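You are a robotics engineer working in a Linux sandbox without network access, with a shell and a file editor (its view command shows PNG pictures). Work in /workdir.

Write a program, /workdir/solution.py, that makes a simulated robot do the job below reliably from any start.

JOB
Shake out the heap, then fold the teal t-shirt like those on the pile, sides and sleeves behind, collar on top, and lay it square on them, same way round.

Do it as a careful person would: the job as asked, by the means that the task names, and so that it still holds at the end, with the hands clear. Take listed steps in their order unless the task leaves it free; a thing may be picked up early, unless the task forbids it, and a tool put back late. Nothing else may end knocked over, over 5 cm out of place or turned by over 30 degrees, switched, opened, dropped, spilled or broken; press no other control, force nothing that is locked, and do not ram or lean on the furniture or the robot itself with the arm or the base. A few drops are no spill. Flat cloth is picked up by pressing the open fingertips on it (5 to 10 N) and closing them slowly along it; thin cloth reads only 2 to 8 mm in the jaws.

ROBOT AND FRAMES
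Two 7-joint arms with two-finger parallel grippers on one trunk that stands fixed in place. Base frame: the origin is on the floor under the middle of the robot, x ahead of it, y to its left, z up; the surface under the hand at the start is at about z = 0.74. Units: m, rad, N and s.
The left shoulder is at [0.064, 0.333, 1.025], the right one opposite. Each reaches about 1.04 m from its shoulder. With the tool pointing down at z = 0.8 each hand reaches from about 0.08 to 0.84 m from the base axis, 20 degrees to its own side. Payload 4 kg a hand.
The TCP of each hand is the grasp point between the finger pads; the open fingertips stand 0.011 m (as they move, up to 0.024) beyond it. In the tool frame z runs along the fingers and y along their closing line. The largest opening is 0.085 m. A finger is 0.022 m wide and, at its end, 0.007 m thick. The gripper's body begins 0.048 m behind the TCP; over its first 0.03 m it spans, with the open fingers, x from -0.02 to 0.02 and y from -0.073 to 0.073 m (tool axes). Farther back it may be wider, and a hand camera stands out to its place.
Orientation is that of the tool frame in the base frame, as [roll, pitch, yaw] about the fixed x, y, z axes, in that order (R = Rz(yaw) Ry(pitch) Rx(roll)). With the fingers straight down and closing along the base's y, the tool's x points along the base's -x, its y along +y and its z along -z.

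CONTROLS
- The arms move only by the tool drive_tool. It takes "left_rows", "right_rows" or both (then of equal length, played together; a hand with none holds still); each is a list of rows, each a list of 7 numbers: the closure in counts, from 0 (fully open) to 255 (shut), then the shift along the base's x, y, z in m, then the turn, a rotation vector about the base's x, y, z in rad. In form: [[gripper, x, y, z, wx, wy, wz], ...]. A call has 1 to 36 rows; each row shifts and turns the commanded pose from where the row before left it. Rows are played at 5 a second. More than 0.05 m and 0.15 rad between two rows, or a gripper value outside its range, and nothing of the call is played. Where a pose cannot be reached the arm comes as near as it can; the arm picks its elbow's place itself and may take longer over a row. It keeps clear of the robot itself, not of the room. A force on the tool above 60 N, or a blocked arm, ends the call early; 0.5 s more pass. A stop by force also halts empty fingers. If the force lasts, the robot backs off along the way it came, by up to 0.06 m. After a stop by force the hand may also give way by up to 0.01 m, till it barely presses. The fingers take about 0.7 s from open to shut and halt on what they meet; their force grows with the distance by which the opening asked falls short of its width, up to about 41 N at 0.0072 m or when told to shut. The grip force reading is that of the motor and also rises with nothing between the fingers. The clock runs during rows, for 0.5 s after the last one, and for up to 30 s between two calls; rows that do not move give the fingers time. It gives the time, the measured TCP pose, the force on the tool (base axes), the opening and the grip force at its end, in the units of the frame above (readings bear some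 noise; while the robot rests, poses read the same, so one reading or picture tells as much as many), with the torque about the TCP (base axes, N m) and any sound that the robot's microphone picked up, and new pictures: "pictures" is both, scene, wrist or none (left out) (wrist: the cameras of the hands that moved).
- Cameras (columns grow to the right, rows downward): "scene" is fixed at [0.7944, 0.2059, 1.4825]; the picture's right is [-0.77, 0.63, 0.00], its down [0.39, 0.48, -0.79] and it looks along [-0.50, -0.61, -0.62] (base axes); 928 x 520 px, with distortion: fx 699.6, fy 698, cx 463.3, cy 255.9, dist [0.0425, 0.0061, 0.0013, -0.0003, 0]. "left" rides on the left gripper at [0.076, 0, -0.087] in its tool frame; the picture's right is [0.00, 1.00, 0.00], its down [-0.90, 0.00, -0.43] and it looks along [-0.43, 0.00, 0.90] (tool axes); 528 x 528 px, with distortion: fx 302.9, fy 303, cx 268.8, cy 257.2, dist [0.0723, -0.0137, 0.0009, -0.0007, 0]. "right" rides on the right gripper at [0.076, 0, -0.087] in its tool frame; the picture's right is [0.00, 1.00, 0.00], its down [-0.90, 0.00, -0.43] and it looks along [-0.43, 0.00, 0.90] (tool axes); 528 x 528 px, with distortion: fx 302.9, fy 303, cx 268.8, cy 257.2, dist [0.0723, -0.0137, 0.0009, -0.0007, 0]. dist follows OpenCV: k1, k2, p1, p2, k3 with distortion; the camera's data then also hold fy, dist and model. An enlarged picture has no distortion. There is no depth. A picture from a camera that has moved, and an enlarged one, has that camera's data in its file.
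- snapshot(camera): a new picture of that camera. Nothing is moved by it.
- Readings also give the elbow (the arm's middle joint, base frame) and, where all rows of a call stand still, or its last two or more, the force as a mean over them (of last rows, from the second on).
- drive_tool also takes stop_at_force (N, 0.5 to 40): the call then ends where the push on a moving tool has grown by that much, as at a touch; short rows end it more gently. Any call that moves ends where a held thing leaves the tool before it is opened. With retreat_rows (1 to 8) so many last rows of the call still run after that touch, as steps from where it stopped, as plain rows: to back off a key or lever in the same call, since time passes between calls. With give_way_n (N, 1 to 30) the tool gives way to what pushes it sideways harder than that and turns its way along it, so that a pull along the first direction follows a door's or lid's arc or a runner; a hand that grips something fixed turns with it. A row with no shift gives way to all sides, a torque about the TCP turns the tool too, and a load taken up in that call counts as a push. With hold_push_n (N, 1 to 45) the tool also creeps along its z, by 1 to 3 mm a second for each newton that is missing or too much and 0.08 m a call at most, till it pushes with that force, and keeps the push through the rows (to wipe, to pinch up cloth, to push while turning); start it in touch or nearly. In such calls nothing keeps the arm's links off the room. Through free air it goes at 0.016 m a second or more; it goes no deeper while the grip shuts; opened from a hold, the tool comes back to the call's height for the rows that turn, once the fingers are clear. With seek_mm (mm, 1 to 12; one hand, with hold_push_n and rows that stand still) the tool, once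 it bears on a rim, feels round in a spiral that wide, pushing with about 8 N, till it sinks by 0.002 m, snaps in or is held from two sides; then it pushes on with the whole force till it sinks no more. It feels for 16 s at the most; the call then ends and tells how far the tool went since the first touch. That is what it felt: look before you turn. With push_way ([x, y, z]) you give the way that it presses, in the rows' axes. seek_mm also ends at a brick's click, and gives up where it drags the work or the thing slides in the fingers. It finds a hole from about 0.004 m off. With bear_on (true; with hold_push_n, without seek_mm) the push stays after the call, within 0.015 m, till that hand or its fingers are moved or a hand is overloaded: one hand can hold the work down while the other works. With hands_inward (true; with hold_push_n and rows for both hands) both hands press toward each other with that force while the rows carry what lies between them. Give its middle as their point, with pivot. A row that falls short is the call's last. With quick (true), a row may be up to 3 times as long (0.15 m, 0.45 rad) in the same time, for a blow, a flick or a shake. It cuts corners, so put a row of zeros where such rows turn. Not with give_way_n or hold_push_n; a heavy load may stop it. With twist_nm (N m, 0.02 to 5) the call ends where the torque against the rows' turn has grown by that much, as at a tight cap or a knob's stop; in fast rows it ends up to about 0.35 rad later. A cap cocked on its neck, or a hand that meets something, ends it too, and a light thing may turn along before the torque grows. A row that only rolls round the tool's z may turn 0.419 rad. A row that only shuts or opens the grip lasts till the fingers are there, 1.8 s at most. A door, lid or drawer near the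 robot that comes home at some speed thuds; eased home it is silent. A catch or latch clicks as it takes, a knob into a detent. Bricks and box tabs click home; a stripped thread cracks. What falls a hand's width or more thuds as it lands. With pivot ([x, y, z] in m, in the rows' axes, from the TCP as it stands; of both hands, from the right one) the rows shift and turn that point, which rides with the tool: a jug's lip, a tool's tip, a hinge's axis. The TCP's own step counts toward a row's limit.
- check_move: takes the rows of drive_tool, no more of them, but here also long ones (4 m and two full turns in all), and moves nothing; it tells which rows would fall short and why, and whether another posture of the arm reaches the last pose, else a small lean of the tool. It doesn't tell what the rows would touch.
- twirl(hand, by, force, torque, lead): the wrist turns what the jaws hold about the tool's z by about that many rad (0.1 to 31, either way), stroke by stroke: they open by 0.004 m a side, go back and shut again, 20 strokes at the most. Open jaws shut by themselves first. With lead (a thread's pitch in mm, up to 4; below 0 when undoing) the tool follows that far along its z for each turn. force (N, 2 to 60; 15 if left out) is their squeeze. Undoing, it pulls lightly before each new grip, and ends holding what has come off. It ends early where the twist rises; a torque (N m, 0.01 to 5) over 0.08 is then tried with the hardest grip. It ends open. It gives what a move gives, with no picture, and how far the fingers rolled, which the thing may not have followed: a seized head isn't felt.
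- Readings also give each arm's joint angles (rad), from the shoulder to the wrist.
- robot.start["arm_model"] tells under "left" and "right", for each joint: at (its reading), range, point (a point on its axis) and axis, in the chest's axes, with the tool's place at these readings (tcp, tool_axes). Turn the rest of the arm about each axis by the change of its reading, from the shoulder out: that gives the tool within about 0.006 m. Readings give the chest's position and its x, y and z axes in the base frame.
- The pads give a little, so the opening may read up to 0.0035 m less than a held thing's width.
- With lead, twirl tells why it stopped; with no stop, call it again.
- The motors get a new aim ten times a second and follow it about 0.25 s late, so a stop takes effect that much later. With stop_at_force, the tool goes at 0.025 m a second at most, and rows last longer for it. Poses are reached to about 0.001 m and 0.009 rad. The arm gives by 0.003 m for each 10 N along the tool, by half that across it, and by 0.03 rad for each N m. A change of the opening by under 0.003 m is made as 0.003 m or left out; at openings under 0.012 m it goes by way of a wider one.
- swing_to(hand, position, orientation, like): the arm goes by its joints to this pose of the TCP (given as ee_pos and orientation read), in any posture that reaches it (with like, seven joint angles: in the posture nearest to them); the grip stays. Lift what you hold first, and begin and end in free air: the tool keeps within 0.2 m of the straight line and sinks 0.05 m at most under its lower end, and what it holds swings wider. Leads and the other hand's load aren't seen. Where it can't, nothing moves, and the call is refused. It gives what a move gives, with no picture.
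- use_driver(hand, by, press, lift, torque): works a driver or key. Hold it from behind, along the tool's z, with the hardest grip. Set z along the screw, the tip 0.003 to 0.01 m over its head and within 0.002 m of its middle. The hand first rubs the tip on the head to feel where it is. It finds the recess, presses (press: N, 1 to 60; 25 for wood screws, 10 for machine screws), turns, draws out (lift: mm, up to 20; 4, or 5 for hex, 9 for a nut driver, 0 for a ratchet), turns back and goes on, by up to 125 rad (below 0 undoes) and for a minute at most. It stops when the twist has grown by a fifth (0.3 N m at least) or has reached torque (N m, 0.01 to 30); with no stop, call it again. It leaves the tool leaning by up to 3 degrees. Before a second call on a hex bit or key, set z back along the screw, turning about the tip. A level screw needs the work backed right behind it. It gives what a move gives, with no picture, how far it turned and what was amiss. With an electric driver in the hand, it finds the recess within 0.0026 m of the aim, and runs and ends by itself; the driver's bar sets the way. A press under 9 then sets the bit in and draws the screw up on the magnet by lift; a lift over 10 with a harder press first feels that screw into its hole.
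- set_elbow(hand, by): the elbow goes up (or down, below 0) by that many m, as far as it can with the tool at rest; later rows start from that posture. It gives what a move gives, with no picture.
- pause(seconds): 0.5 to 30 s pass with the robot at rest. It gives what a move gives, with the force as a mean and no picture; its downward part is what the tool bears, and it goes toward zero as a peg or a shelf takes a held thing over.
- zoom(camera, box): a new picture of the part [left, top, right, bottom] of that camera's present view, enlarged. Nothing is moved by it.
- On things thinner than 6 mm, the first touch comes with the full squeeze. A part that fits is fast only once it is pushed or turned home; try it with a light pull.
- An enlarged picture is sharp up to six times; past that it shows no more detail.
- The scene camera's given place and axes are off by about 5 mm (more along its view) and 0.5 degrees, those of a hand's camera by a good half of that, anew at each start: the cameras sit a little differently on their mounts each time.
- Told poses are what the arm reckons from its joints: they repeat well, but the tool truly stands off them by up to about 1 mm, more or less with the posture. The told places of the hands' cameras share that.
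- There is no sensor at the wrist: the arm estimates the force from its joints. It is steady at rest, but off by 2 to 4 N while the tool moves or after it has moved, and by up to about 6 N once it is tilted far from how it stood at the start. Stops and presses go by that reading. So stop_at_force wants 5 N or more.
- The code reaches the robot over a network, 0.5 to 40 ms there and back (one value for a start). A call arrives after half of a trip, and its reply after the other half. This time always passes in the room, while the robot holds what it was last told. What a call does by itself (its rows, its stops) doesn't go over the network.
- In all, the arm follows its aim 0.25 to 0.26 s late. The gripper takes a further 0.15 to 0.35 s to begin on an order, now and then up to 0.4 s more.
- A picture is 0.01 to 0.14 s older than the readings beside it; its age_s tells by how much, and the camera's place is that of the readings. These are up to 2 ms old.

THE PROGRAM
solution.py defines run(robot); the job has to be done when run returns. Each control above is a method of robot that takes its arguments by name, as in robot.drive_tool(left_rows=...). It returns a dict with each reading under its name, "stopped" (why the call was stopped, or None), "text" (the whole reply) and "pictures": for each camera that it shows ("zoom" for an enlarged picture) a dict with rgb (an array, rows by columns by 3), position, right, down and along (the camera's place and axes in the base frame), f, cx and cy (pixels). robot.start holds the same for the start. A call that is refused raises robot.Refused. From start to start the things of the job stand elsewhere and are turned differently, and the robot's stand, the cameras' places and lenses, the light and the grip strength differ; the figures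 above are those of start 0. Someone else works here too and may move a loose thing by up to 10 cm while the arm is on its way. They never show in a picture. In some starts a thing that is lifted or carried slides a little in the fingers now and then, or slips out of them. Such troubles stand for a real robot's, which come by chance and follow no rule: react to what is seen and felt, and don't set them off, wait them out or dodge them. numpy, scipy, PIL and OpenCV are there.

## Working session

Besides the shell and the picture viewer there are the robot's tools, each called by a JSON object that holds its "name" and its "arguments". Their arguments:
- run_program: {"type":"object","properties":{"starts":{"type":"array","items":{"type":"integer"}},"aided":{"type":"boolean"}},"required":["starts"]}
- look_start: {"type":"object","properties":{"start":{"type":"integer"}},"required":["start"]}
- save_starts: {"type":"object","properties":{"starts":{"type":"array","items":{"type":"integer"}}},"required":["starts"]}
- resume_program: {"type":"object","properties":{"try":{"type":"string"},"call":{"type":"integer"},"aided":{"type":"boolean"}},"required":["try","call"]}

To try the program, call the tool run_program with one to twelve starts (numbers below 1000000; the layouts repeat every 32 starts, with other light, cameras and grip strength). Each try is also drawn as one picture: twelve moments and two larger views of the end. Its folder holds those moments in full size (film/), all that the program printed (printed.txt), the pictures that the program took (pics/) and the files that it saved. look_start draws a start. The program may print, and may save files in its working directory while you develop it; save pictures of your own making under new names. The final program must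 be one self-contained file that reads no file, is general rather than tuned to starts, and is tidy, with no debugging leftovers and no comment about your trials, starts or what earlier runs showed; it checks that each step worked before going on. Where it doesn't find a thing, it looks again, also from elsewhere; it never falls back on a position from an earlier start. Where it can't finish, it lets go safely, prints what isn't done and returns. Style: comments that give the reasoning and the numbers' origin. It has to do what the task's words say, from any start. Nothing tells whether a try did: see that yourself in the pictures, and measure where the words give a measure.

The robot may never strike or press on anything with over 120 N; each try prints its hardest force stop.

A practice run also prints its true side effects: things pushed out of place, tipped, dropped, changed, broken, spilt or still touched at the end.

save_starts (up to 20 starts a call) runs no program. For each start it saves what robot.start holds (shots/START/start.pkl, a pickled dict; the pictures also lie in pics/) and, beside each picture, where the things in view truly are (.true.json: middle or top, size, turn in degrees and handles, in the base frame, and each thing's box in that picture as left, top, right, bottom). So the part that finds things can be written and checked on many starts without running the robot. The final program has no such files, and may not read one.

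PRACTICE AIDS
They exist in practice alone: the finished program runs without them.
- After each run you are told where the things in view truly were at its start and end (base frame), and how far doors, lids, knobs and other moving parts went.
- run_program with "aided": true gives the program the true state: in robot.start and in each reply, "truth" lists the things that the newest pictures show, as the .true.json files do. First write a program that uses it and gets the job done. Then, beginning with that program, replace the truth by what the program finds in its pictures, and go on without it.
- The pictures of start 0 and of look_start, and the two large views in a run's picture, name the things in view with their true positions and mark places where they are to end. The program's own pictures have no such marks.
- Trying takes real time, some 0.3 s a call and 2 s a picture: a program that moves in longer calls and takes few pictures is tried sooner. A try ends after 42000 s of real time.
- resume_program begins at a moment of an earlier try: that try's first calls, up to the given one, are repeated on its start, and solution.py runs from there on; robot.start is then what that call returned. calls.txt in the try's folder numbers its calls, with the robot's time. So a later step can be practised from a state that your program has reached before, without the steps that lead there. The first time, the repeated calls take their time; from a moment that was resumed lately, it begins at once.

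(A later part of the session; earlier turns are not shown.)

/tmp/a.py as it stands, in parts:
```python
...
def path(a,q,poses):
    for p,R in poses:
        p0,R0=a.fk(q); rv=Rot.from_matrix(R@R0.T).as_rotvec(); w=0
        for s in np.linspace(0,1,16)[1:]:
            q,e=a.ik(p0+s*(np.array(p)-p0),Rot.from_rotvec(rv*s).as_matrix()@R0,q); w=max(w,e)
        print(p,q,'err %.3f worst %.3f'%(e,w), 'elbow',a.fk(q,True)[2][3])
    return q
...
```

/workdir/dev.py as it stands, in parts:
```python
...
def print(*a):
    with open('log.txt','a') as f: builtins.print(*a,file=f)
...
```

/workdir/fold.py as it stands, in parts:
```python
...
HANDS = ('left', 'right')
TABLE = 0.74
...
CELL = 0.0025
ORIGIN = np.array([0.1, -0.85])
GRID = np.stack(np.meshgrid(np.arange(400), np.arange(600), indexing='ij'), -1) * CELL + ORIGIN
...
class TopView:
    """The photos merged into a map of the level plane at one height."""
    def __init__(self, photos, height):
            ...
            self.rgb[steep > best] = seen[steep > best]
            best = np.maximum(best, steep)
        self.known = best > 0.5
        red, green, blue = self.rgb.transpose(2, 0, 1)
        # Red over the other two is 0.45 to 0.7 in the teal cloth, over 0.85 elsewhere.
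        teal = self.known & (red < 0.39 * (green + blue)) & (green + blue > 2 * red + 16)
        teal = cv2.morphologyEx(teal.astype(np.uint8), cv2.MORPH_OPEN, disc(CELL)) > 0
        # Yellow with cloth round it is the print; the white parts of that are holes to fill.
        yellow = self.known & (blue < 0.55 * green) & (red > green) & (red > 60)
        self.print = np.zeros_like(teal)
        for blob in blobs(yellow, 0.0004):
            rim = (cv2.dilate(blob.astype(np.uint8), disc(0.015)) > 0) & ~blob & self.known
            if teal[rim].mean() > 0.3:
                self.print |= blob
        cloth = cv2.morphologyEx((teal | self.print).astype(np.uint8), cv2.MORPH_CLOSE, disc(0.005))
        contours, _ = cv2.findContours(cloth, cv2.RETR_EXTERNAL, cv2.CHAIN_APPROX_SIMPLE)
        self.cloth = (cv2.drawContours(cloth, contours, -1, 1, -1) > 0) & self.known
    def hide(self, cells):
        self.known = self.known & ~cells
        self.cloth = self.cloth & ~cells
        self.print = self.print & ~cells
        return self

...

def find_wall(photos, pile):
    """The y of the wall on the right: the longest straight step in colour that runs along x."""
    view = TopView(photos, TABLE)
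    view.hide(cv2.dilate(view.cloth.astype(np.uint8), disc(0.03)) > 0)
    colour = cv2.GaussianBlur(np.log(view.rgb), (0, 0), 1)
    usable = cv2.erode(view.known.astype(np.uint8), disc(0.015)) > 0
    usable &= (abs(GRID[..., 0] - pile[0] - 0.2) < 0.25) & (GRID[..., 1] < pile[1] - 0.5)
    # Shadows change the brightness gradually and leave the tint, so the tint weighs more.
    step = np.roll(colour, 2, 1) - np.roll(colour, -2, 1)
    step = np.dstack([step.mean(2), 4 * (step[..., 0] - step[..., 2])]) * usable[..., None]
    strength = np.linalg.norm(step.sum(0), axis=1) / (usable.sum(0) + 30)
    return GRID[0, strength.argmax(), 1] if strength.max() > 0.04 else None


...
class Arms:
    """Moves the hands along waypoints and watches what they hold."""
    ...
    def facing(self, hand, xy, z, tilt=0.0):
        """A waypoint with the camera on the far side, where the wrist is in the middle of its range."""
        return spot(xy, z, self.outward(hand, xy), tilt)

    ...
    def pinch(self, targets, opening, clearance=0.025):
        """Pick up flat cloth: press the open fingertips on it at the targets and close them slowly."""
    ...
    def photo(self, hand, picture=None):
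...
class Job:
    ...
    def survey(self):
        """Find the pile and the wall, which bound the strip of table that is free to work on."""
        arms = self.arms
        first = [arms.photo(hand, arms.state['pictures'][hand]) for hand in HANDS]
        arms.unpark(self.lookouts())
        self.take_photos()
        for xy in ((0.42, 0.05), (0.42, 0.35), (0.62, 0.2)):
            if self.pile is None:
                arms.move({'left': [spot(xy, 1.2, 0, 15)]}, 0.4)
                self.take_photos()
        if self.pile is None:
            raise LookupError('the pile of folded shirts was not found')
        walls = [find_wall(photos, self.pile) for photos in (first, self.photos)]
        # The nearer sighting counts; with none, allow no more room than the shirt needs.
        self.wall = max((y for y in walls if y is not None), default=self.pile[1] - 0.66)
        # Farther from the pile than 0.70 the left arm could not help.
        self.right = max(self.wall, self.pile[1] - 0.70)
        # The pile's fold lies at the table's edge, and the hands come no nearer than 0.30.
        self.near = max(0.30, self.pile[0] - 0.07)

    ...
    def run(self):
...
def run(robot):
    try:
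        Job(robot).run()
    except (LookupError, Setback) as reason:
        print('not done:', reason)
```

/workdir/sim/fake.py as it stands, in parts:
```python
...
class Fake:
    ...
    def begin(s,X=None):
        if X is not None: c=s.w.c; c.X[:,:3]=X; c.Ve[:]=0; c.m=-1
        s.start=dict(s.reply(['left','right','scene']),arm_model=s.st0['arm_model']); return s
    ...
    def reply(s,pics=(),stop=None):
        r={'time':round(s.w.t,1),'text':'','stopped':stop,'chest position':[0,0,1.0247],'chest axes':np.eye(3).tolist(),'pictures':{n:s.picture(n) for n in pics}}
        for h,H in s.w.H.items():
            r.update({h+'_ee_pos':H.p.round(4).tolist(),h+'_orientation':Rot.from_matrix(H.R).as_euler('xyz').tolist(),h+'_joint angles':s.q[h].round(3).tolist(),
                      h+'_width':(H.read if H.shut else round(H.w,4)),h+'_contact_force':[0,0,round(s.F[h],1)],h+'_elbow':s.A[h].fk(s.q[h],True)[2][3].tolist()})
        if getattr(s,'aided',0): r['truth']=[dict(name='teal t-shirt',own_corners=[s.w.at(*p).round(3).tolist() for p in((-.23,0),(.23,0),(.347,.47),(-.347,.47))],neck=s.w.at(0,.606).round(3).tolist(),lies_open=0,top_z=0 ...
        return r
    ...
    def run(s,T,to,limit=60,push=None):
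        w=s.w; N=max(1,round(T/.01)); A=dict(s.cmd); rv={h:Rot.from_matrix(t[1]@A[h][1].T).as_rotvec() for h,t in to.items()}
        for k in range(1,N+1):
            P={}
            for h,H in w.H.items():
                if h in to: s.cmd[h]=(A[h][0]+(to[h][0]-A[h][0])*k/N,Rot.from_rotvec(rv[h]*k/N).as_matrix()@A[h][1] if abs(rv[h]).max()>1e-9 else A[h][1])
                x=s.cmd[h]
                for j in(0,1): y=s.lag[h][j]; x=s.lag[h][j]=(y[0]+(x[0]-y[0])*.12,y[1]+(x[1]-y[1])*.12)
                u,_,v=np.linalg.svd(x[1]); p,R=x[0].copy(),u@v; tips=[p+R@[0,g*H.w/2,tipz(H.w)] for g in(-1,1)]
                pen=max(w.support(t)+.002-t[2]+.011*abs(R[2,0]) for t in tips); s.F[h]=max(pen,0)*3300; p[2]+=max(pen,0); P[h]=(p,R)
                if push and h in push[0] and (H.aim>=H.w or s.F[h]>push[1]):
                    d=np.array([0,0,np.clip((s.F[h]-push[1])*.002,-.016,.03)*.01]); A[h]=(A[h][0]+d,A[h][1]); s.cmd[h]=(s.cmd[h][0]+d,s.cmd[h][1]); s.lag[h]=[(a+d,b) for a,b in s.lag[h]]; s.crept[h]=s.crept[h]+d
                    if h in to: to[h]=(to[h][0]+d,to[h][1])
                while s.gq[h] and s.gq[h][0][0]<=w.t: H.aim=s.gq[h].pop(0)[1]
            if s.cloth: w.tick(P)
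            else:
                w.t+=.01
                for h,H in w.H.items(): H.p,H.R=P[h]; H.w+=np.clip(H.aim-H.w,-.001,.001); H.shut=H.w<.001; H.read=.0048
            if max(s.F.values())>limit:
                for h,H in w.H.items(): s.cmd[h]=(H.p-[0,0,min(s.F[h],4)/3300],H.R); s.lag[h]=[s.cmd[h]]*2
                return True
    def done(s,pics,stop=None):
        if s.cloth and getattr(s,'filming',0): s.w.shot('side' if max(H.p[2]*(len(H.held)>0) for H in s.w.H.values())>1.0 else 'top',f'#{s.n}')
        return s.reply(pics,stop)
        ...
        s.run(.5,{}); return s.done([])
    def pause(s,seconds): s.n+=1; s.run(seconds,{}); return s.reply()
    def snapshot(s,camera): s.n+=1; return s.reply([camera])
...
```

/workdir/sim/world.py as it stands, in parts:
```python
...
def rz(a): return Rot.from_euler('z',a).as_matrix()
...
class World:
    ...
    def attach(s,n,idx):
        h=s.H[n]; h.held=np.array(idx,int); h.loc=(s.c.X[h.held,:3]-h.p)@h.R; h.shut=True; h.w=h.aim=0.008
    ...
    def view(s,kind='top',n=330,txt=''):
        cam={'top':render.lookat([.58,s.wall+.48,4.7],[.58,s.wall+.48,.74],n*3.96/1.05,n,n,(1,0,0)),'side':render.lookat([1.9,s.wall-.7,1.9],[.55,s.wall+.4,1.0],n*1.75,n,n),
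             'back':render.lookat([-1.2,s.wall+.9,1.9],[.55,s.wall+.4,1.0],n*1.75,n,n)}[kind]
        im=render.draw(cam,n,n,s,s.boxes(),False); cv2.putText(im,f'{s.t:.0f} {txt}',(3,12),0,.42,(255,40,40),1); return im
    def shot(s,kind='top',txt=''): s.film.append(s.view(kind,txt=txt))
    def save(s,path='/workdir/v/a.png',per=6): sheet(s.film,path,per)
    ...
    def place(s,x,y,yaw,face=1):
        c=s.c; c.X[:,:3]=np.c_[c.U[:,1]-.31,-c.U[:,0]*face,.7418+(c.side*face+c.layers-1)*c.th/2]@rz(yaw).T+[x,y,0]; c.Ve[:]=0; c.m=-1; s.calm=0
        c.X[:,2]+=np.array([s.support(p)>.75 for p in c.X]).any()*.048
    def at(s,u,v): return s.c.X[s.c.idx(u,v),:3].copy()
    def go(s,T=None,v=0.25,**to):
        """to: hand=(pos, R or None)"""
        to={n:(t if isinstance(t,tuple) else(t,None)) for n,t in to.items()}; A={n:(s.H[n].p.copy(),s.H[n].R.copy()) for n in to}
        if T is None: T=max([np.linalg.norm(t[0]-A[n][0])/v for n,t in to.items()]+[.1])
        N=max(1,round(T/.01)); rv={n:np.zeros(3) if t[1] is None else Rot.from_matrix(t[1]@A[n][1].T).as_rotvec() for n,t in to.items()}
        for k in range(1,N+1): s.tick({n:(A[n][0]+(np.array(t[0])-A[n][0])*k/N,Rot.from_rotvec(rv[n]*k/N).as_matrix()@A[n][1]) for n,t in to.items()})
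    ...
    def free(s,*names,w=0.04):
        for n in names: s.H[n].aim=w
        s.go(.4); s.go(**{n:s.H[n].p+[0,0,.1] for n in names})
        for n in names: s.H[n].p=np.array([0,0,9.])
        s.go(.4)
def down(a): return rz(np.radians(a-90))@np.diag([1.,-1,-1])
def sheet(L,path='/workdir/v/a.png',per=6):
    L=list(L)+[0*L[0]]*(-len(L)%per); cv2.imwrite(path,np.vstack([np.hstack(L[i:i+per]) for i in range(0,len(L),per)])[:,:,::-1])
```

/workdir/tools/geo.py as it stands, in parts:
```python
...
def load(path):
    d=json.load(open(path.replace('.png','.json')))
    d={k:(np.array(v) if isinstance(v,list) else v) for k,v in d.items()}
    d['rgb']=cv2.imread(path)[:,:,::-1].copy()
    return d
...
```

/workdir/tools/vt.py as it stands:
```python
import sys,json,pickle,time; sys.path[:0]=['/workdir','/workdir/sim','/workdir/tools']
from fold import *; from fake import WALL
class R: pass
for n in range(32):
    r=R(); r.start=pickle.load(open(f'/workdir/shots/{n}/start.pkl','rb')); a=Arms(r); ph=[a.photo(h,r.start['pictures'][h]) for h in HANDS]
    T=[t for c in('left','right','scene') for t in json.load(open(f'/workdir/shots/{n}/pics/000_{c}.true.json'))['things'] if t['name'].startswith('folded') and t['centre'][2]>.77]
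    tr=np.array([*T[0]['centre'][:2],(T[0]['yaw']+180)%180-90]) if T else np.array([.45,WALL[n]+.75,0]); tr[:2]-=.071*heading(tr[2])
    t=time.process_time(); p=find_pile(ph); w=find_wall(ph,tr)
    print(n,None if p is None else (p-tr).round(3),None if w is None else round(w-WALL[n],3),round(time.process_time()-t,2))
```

View /workdir/v/a.png

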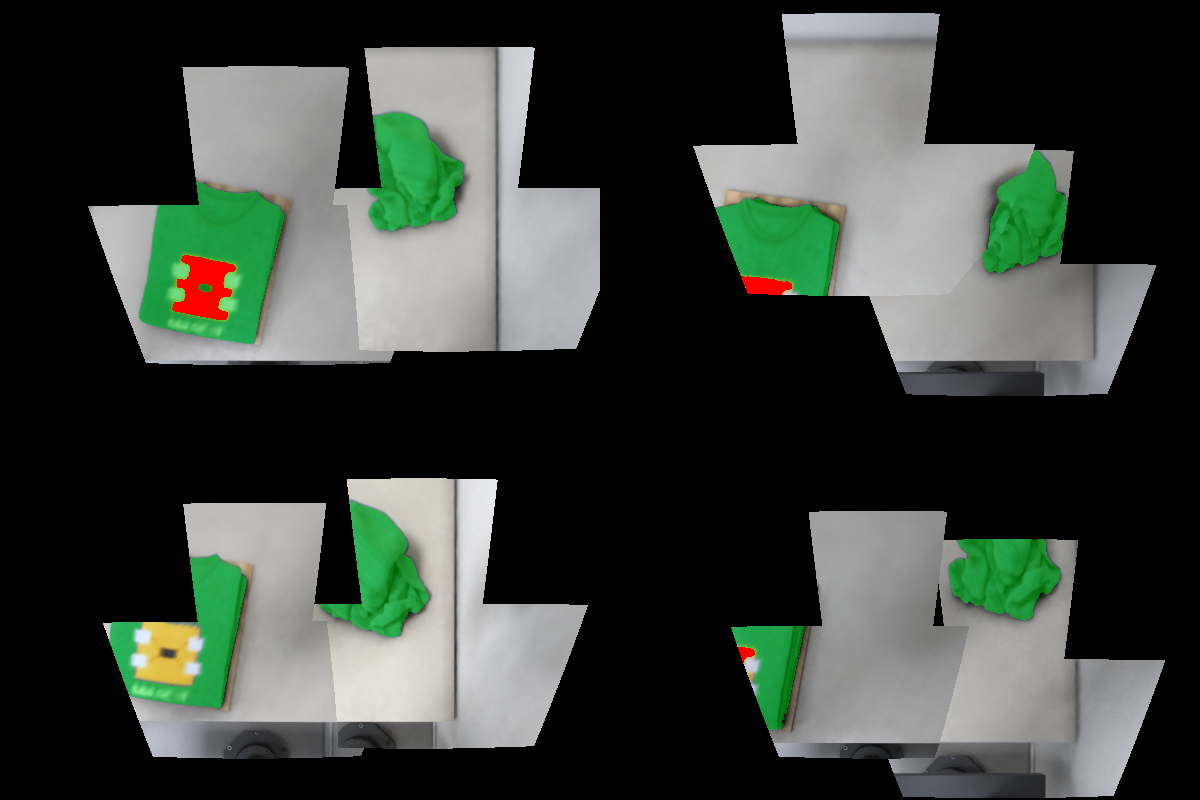

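```bash
cd /workdir; python - <<'E'
s=open('fold.py').read()
s=s.replace("(blue < 0.55 * green) & (red > green) & (red > 60)","(blue < 0.66 * green) & (red > green) & (red > 60)")
s=s.replace('''def find_wall(photos, pile):''','''def find_wall(photo, pile):''').replace('''    view = TopView(photos, TABLE)
    view.hide(cv2''','''    view = TopView([photo], TABLE)
    view.hide(cv2''')
s=s.replace("(abs(GRID[..., 0] - pile[0] - 0.2) < 0.25) & (GRID[..., 1] < pile[1] - 0.5)","(abs(GRID[..., 0] - pile[0] - 0.25) < 0.3) & (abs(GRID[..., 1] - pile[1] + 0.7) < 0.17)")
s=s.replace('''        first = [arms.photo(hand, arms.state['pictures'][hand]) for hand in HANDS]
''','').replace('''        walls = [find_wall(photos, self.pile) for photos in (first, self.photos)]
        # The nearer sighting counts; with none, allow no more room than the shirt needs.
        self.wall = max((y for y in walls if y is not None), default=self.pile[1] - 0.66)
''','''        wall = find_wall(self.photos[1], self.pile)
        # If it isn't seen, allow no more room than the shirt needs.
        self.wall = self.pile[1] - 0.66 if wall is None else wall
''')
open('fold.py','w').write(s)
E
sed -i 's/find_wall(ph,tr)/find_wall(ph[1],tr)/' tools/vt.py; python tools/vt.py | awk '{printf "%s; ",$0}'; echo
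cat > sim/heap.py <<'E'
# heaps for the fake robot: held at the upper back, lowered onto one spot
from world import *
from multiprocessing import Pool
def job(a):
    seed,layers=a; rng=np.random.default_rng(seed); w=World(wall=-3,pile=(.43,2,0),c=.024,layers=layers,h=.0115 if layers==1 else .013); w.c.hi[0]=9; w.place(.6,-.3,rng.uniform(0,6),-1)
    uv=(rng.uniform(-.1,.1),rng.uniform(.42,.52)); h=w.H['right']; h.p=w.at(*uv)+[0,0,.02]; h.R=down(0); w.attach('right',np.where(np.linalg.norm(w.c.U-uv,axis=1)<.016)[0])
    w.go(right=np.array([.6,-.3,1.4]),v=.5); w.go(1.)
    for k,z in enumerate(np.linspace(1.3,.86,8)): w.go(right=np.array([.6+.025*np.cos(k*1.7),-.3+.025*np.sin(k*1.7),z]))
    w.free('right'); w.go(1.); X=w.c.X[:,:3].copy(); X[:,:2]-=(X[:,:2].max(0)+X[:,:2].min(0))/2; np.save(f'/workdir/sim/heap{layers}_{seed}.npy',X); print(a,X.min(0).round(2),X.max(0).round(2)); w.wall=-.7; w.shot('side'); return w.film
with Pool(2) as p: sheet(sum(p.map(job,[(k,1) for k in range(6)]+[(0,2),(1,2)],1),[]),per=4)
E
cd sim; time python heap.py
```

```text
0 [ 0.002 -0.003 -1.615] 0.03 0.12; 1 None -0.022 0.1; 2 [ 0.004 -0.004 -1.486] 0.005 0.11; 3 None 0.013 0.1; 4 None -0.03 0.09; 5 None -0.045 0.09; 6 [-0.008 -0.005 -1.587] 0.02 0.12; 7 [-0.    -0.008 -3.029] -0.025 0.12; 8 [-0.003  0.    -1.081] 0.023 0.11; 9 None -0.02 0.09; 10 None -0.018 0.09; 11 [-0.003 -0.005 -1.923] 0.065 0.11; 12 [-1.000e-03 -2.000e-03 -2.982e+00] 0.065 0.12; 13 None -0.013 0.09; 14 [-0.002 -0.002 -1.976] 0.04 0.11; 15 [ 1.000e-03 -3.000e-03 -2.483e+00] -0.012 0.11; 16 [-0.003 -0.005  0.015] 0.033 0.11; 17 None 0.023 0.09; 18 [-0.005  0.003 -1.474] -0.025 0.12; 19 [ 0.009 -0.013 -3.249] 0.005 0.11; 20 [-2.000e-03 -6.000e-03 -3.406e+00] 0.005 0.12; 21 [-5.000e-03 -1.000e-03 -2.325e+00] -0.018 0.12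; 22 None 0.047 0.11; 23 None 0.02 0.1; 24 None -0.02 0.1; 25 None 0.003 0.1; 26 [-1.000e-03 -3.000e-03 -2.617e+00] -0.025 0.11; 27 None -0.01 0.1; 28 None -0.057 0.1; 29 None -0.025 0.1; 30 None -0.023 0.1; 31 None -0.008 0.09; 
(0, 1) [-0.11 -0.13  0.74] [0.11 0.13 0.82]
(2, 1) [-0.13 -0.11  0.74] [0.13 0.11 0.81]
(4, 1) [-0.13 -0.13  0.74] [0.13 0.13 0.81]
(0, 2) [-0.13 -0.14  0.74] [0.13 0.14 0.82]
(1, 1) [-0.17 -0.15  0.74] [0.17 0.15 0.79]
(3, 1) [-0.16 -0.14  0.74] [0.16 0.14 0.81]
(5, 1) [-0.16 -0.19  0.74] [0.16 0.19 0.81]
(1, 2) [-0.15 -0.13  0.74] [0.15 0.13 0.82]
real	0m41.168s
user	1m19.302s
sys	0m0.143s
```

```bash
cd /workdir; cat > /tmp/t.py <<'E'
import sys,json,pickle,time; sys.path[:0]=['/workdir','/workdir/sim','/workdir/tools']
from fold import *; from fake import WALL
class R: pass
ims=[]; W=[]
for n in range(32):
    r=R(); r.start=pickle.load(open(f'/workdir/shots/{n}/start.pkl','rb')); a=Arms(r); ph=a.photo('right',r.start['pictures']['right'])
    w=find_wall(ph,np.array([.38,WALL[n]+.73,0])); W.append(round(float(w),3))
    v=TopView([ph],TABLE); im=np.clip(v.rgb,0,255).astype(np.uint8); im[~v.known]//=3; j=int((w-ORIGIN[1])/CELL); im[::12,j]=(255,0,0); im[1::12,j]=(255,0,0); im[2::12,j]=(255,0,0); im=np.ascontiguousarray(im[300:20:-1,200:40:-1]); cv2.putText(im,str(n),(3,14),0,.5,(255,255,0),1); ims.append(im)
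print(W)
cv2.imwrite('v/a.png',np.vstack([np.hstack(ims[i:i+8]) for i in range(0,32,8)])[:,:,::-1])
E
rm v/a.png; python /tmp/t.py
```

```text
[-0.6, -0.703, -0.54, -0.537, -0.585, -0.6, -0.545, -0.535, -0.597, -0.5, -0.497, -0.49, -0.535, -0.497, -0.6, -0.587, -0.502, -0.492, -0.6, -0.49, -0.495, -0.603, -0.593, -0.49, -0.5, -0.487, -0.54, -0.5, -0.54, -0.5, -0.492, -0.482]
```

View /workdir/v/a.png

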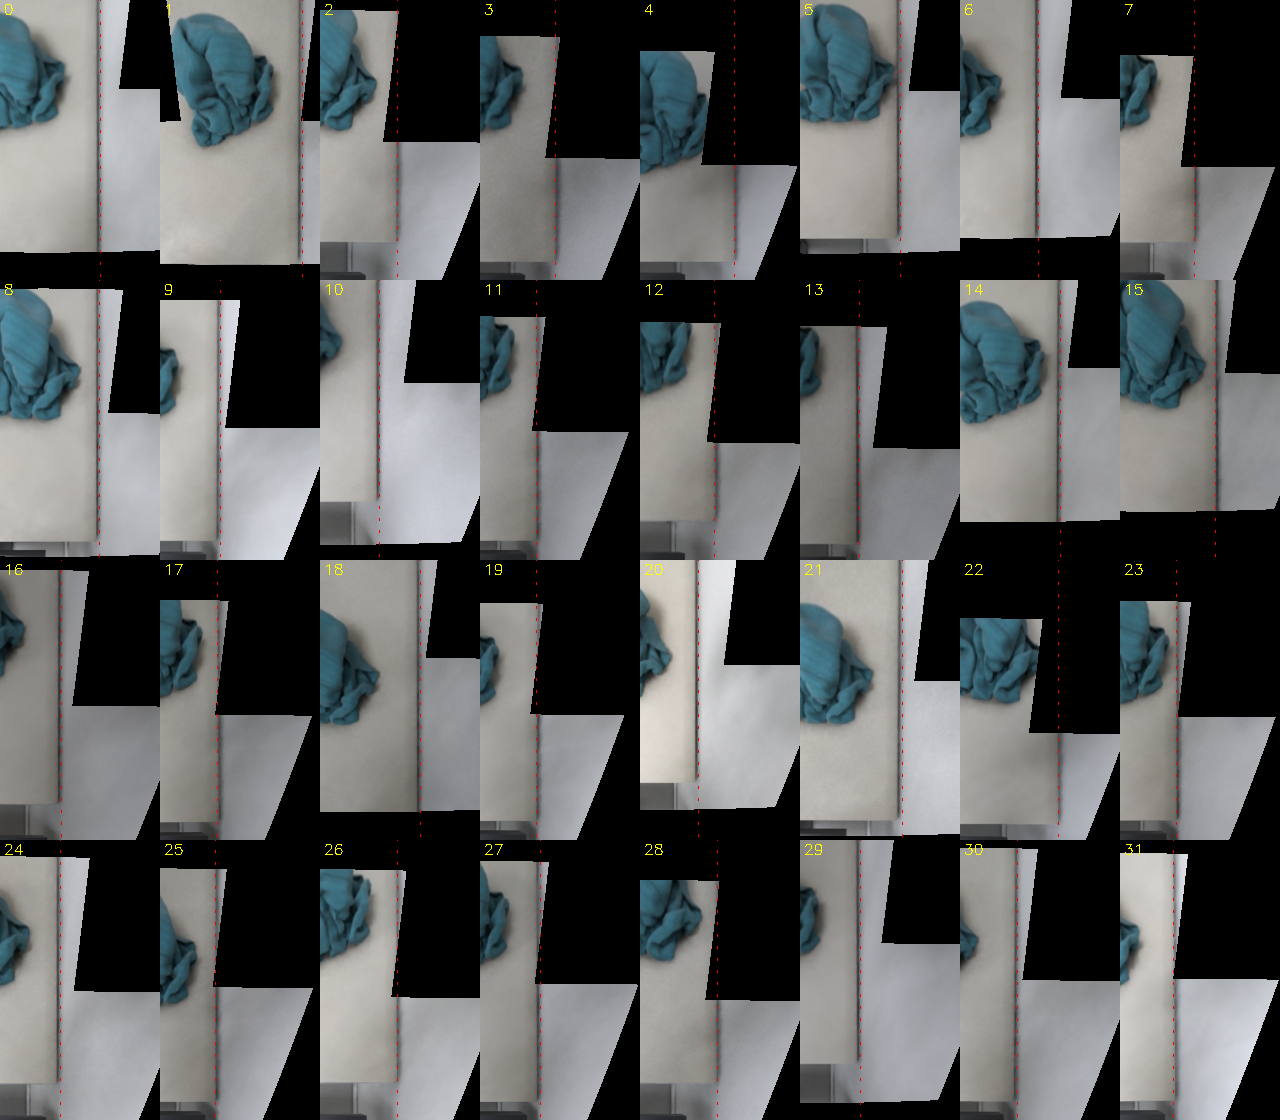

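```bash
cd /workdir; python - <<'E'
import re
s=open('sim/fake.py').read()
s=re.sub(r"WALL=\[.*\]","WALL=[-0.6,-0.703,-0.54,-0.537,-0.585,-0.6,-0.545,-0.535,-0.597,-0.5,-0.497,-0.49,-0.535,-0.497,-0.6,-0.587,-0.502,-0.492,-0.6,-0.49,-0.495,-0.603,-0.593,-0.49,-0.5,-0.487,-0.54,-0.5,-0.54,-0.5,-0.492,-0.482]",s,1)
s=s.replace("def pause(s,seconds): s.n+=1; s.run(seconds,{}); return s.reply()","def pause(s,seconds): s.n+=1; s.run(seconds,{}); return s.done([])")
# crude tension: stop_at_force when two held patches are pulled taut
s=s.replace("            if max(s.F.values())>limit:","""            if limit<20 and len(to)==2 and all(len(H.held) for H in w.H.values()):
                a,b=(H.held for H in w.H.values()); X=w.c.X[:,:3]; U=w.c.U
                if (np.linalg.norm(X[a][:,None]-X[b],axis=2)/np.linalg.norm(U[a][:,None]-U[b],axis=2).clip(.05)).max()>1.025: s.F['left']=99
            if max(s.F.values())>limit:""").replace("H.p-[0,0,min(s.F[h],4)/3300]","H.p-[0,0,min(s.F[h],4)/3300]")
open('sim/fake.py','w').write(s)
E
cat > sim/tryit.py <<'E'
# usage: tryit.py [key=value ...] starts...
import sys; sys.path.insert(0,'/workdir')
from fake import *
import fold, traceback, io, contextlib, time
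from multiprocessing import Pool
O=dict(c=.024,layers=1,slip=0,seed=0,init='heap',steps=5,size=200,per=7); O.update({k:(v if k=='init' else eval(v)) for k,v in(a.split('=') for a in sys.argv[1:] if '=' in a)})
def held(w): return ' '.join(f"{n[0]}{w.c.U[H.held].mean(0).round(2)}±{w.c.U[H.held].std(0).max():.2f}" for n,H in w.H.items() if len(H.held))
def job(n):
    out=f'/tmp/fake{n}'; os.makedirs(out,exist_ok=True); open(out+'/warn.txt','w'); L=O['layers']
    f=Fake(n,True,out,O['seed'],O['slip'],c=O['c'],layers=L,h=.0115 if L==1 else .013); w=f.w; rng=np.random.default_rng(n+O['seed'])
    if O['init']=='heap': f.begin(np.load(f'/workdir/sim/heap{L}_{(n+O["seed"])%(6 if L==1 else 2)}.npy')@rz(rng.uniform(0,6)).T+[f.heap[0],max(f.heap[1],w.wall+.2),0])
    else: w.place(max(.3,w.pile[0]-.14)+.21,max(w.wall,w.pile[1]-.7)+.34,-np.pi/2,1 if O['init']=='up' else -1); w.go(1.); f.begin()
    buf=io.StringIO(); fold.MOST_STEPS=O['steps']
    class J(fold.Job): pass
    def wrap(name,kind):
        def g(self,*a,**k):
            n0=f.n
            try: return getattr(fold.Job,name)(self,*a,**k)
            finally: print(f'  {name} calls {n0+1}-{f.n} t={w.t:.0f} {held(w)}'); w.shot(kind,f'{n} {name}')
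        setattr(J,name,g)
    for name,kind in dict(grasp_heap='side',take_hem='side',take_sleeve='side',spread='top',take_shoulder='top',fold_across='top',fold_onto_pile='top').items(): wrap(name,kind)
    f.filming=len(sys.argv)>1 and O.get('film',0)
    with contextlib.redirect_stdout(buf):
        try: J(f).run()
        except Exception: traceback.print_exc(file=buf)
    X=(w.c.X[:,:3]-[*w.pile[:2],.783])@rz(w.pile[2]); w.shot('top',str(n))
    print(f'== {n} W{w.wall:.2f} pile {w.pile.round(2)} t={w.t:.0f} box',X.min(0).round(3),X.max(0).round(3)); print(buf.getvalue()+'\n'.join(f.warn),flush=True)
    pickle.dump(w.film,open(out+'/film.pkl','wb')); return w.film
if __name__=='__main__':
    with Pool(2) as p: R=p.map(job,[int(a) for a in sys.argv[1:] if '=' not in a],1)
    z=O['size']; sheet([cv2.resize(i,(z,z),interpolation=cv2.INTER_AREA) for r in R for i in r+[0*r[0]]*(-len(r)%O['per'])],per=O['per'])
E
cd sim; rm -f ../v/a.png; time python tryit.py 1 27
```

```text
Still running in the background as job /tmp/bash_jobs.1000/d88619c73e2d (pid 3859).<stdin>:3: DeprecationWarning: 'count' is passed as positional argument
```

View /workdir/v/a.png

```text
The path /workdir/v/a.png does not exist. Please provide a valid path.
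```

```bash
cat /tmp/bash_jobs.1000/d88619c73e2d/stdout; head -30 /tmp/fake1/warn.txt; echo; head -30 /tmp/fake27/warn.txt
```

```text
call 13: left q2 =0.01
call 14: left q2 =-0.02
call 15: left q2 =-0.02
call 16: left q2 =-0.02
call 20: left joint step =0.49
call 30: left q2 =0.03
```

```bash
cat /tmp/bash_jobs.1000/d88619c73e2d/stdout; head -30 /tmp/fake1/warn.txt; echo; head -30 /tmp/fake27/warn.txt; top -bn1 | head -12; env | grep -i thread
```

```text
call 13: left q2 =0.01
call 14: left q2 =-0.02
call 15: left q2 =-0.02
call 16: left q2 =-0.02
call 20: left joint step =0.49
call 30: left q2 =0.03
call 31: left q2 =-0.02
call 32: left q2 =-0.02
call 33: left q2 =-0.02
top - 03:12:57 up  3:42,  0 users,  load average: 2.01, 1.95, 1.41
Tasks: 78 total, 3 running, 75 sleep, 0 d-sleep, 0 stopped, 0 zombie
%Cpu(s):100.0 us,  0.0 sy,  0.0 ni,  0.0 id,  0.0 wa,  0.0 hi,  0.0 si,  0.0 st 
MiB Mem :   3987.2 total,   3516.2 free,    541.4 used,    107.0 buff/cache     
MiB Swap:      0.0 total,      0.0 free,      0.0 used.   3445.8 avail Mem 

  PID USER      PR  NI    VIRT    RES    SHR S  %CPU  %MEM     TIME+ COMMAND
 3867 agent     20   0  640496 187520  30004 R  97.7   4.6  14:29.63 python3.13
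 3868 agent     20   0  643580 190800  30168 R  97.7   4.7  14:28.47 python3.13
    1 root      10 -10   65328  13116   9944 S   0.0   0.3   0:30.35 process_a+
    2 root      20   0       0      0      0 S   0.0   0.0   0:00.00 kthreadd
    3 root      20   0       0      0      0 S   0.0   0.0   0:00.00 pool_work+
```

```bash
kill -- -$(cat /tmp/bash_jobs.1000/d88619c73e2d/pid); cd /workdir/sim; cat > /tmp/p.py <<'E'
import sys,signal,cProfile,pstats; sys.path[:0]=['/workdir/sim']; sys.argv=['x']
import tryit, fake, time
o=fake.Fake.drive_tool
def d(s,**k):
    t=time.time(); t0=s.w.t; r=o(s,**k); print(s.n,round(s.w.t-t0,1),round(time.time()-t,1),s.w.c.m,round(s.w.c.M[0],4),file=sys.stderr); return r
fake.Fake.drive_tool=d
def h(*a): raise KeyboardInterrupt
signal.signal(signal.SIGALRM,h); signal.alarm(60); p=cProfile.Profile(); p.enable()
try: tryit.job(27)
except KeyboardInterrupt: pass
p.disable(); pstats.Stats(p).sort_stats('tottime').print_stats(8)
E
python /tmp/p.py 2>&1 | cut -c1-150 | grep -v '^$'
```

```text
1 3.3 2.4 15148 0.0047
6 1.3 0.0 15148 0.0047
8 1.3 0.5 15057 0.0028
9 1.8 1.9 14942 0.0028
10 0.9 1.0 15010 0.0034
11 3.1 3.4 16766 0.002
12 3.0 3.8 18505 0.0036
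13 2.3 4.9 17034 0.0189
14 1.7 4.0 20439 0.0398
15 1.7 5.1 24025 0.0296
16 4.1 17.4 51086 0.0508
         2801846 function calls (2801745 primitive calls) in 60.074 seconds
   Ordered by: internal time
   List reduced from 594 to 8 due to restriction <8>
   ncalls  tottime  percall  cumtime  percall filename:lineno(function)
     8348   55.487    0.007   55.624    0.007 /workdir/sim/jit.py:25(__call__)
    62472    0.462    0.000    0.462    0.000 {method 'reduce' of 'numpy.ufunc' objects}
        9    0.332    0.037    0.815    0.091 /workdir/sim/render.py:33(draw)
    32985    0.267    0.000    0.376    0.000 /workdir/sim/world.py:5(rz)
      119    0.260    0.002   58.013    0.488 /workdir/sim/fake.py:71(run)
     3144    0.175    0.000   57.180    0.018 /workdir/sim/world.py:58(tick)
        6    0.133    0.022    0.244    0.041 /workdir/fold.py:157(__init__)
```

```bash
cd /workdir/sim; python - <<'E'
s=open('tryit.py').read()
s=s.replace("    else: w.place(","    elif O['init']=='loose': w.place(.6,w.wall+.36,rng.uniform(-.2,.2),rng.choice([-1,1])); w.c.X[:,1]=np.maximum(w.c.X[:,1],w.wall+.003); w.go(1.); f.begin()\n    else: w.place(")
s=s.replace("    f.filming=","""    if O['init']=='loose':
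        def grasp(self):
            J.grasp_heap=fold.Job.grasp_heap; self.arms.pinch({'right':self.arms.facing('right',w.at(rng.uniform(-.08,.08),.48)[:2],.74)},.06)
        J.grasp_heap=grasp
    f.filming=""").replace("init='heap'","init='loose'")
s=s.replace("    buf=io.StringIO();","    buf=open(out+'/log.txt','w+',1);").replace("print(buf.getvalue()+","buf.seek(0); print(buf.read()+").replace("t={w.t:.0f} {held(w)}')","t={w.t:.0f} cpu={time.process_time():.0f} {held(w)}')")
open('tryit.py','w').write(s)
E
rm -f ../v/a.png; time timeout 500 python tryit.py steps=3 1 27; cat /tmp/fake1/log.txt
```

```text
== 1 W-0.70 pile [0.44 0.06 0.02] t=117 box [-0.202 -0.602 -0.041] [ 0.259 -0.046  0.025]
shirt at [ 0.66  -0.342  0.338], outline 0.93, body 1.00, print [[ 0.659 -0.343]]
  take_hem calls 9-16 t=32 cpu=16 l[0.15 0.01]±0.01 r[-0.06  0.48]±0.01
  take_sleeve calls 17-25 t=49 cpu=32 l[0.15 0.01]±0.01 r[-0.31  0.48]±0.01
  spread calls 26-30 t=61 cpu=41 l[0.15 0.01]±0.01 r[-0.31  0.48]±0.01
  take_shoulder calls 31-37 t=70 cpu=46 l[0.15 0.01]±0.01 r[0.21 0.54]±0.01
  spread calls 38-42 t=81 cpu=54 l[0.15 0.01]±0.01 r[0.21 0.54]±0.01
shirt at [  0.474  -0.331 -84.242], outline 0.52, body 0.90, print [[ 0.477 -0.334]]
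  spread calls 51-55 t=102 cpu=67 l[-0.2   0.02]±0.01 r[-0.21  0.54]±0.01
shirt at [  0.485  -0.341 -87.316], outline 0.64, body 0.98, print []
setback: no cloth in the left hand
not done: the shirt could not be folded onto the pile

== 27 W-0.50 pile [0.41 0.28 0.02] t=123 box [-0.192 -0.176 -0.033] [0.189 0.138 0.029]
shirt at [ 0.659 -0.13   4.808], outline 0.92, body 1.00, print []
  take_hem calls 9-16 t=32 cpu=16 l[0.21 0.01]±0.01 r[-0.05  0.47]±0.00
  take_sleeve calls 17-25 t=49 cpu=30 l[0.21 0.01]±0.01 r[-0.21  0.54]±0.02
  spread calls 26-30 t=60 cpu=40 l[0.21 0.01]±0.01 r[-0.21  0.54]±0.02
  take_shoulder calls 31-37 t=70 cpu=44 l[0.21 0.01]±0.01 r[0.21 0.54]±0.01
  spread calls 38-42 t=81 cpu=53 l[0.21 0.01]±0.01 r[0.21 0.54]±0.01
shirt at [  0.49   -0.125 -93.399], outline 0.35, body 0.98, print [[ 0.493 -0.132]]
  fold_across calls 48-55 t=101 cpu=65 
  fold_onto_pile calls 59-67 t=121 cpu=81 
call 9: left q2 =0.01
call 10: left q2 =-0.02
call 11: left q2 =-0.02
call 12: left q2 =-0.02
call 62: left cam right wrist =0.023
call 62: left q2 =-0.04
call 64: left q2 =-0.29
call 65: left q2 =-0.29
shirt at [ 0.66  -0.342  0.338], outline 0.93, body 1.00, print [[ 0.659 -0.343]]
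  take_hem calls 9-16 t=32 cpu=16 l[0.15 0.01]±0.01 r[-0.06  0.48]±0.01
  take_sleeve calls 17-25 t=49 cpu=32 l[0.15 0.01]±0.01 r[-0.31  0.48]±0.01
  spread calls 26-30 t=61 cpu=41 l[0.15 0.01]±0.01 r[-0.31  0.48]±0.01
  take_shoulder calls 31-37 t=70 cpu=46 l[0.15 0.01]±0.01 r[0.21 0.54]±0.01
  spread calls 38-42 t=81 cpu=54 l[0.15 0.01]±0.01 r[0.21 0.54]±0.01
shirt at [  0.474  -0.331 -84.242], outline 0.52, body 0.90, print [[ 0.477 -0.334]]
  spread calls 51-55 t=102 cpu=67 l[-0.2   0.02]±0.01 r[-0.21  0.54]±0.01
shirt at [  0.485  -0.341 -87.316], outline 0.64, body 0.98, print []
setback: no cloth in the left hand
not done: the shirt could not be folded onto the pile
real	1m23.119s
user	2m37.569s
sys	0m0.307s
```

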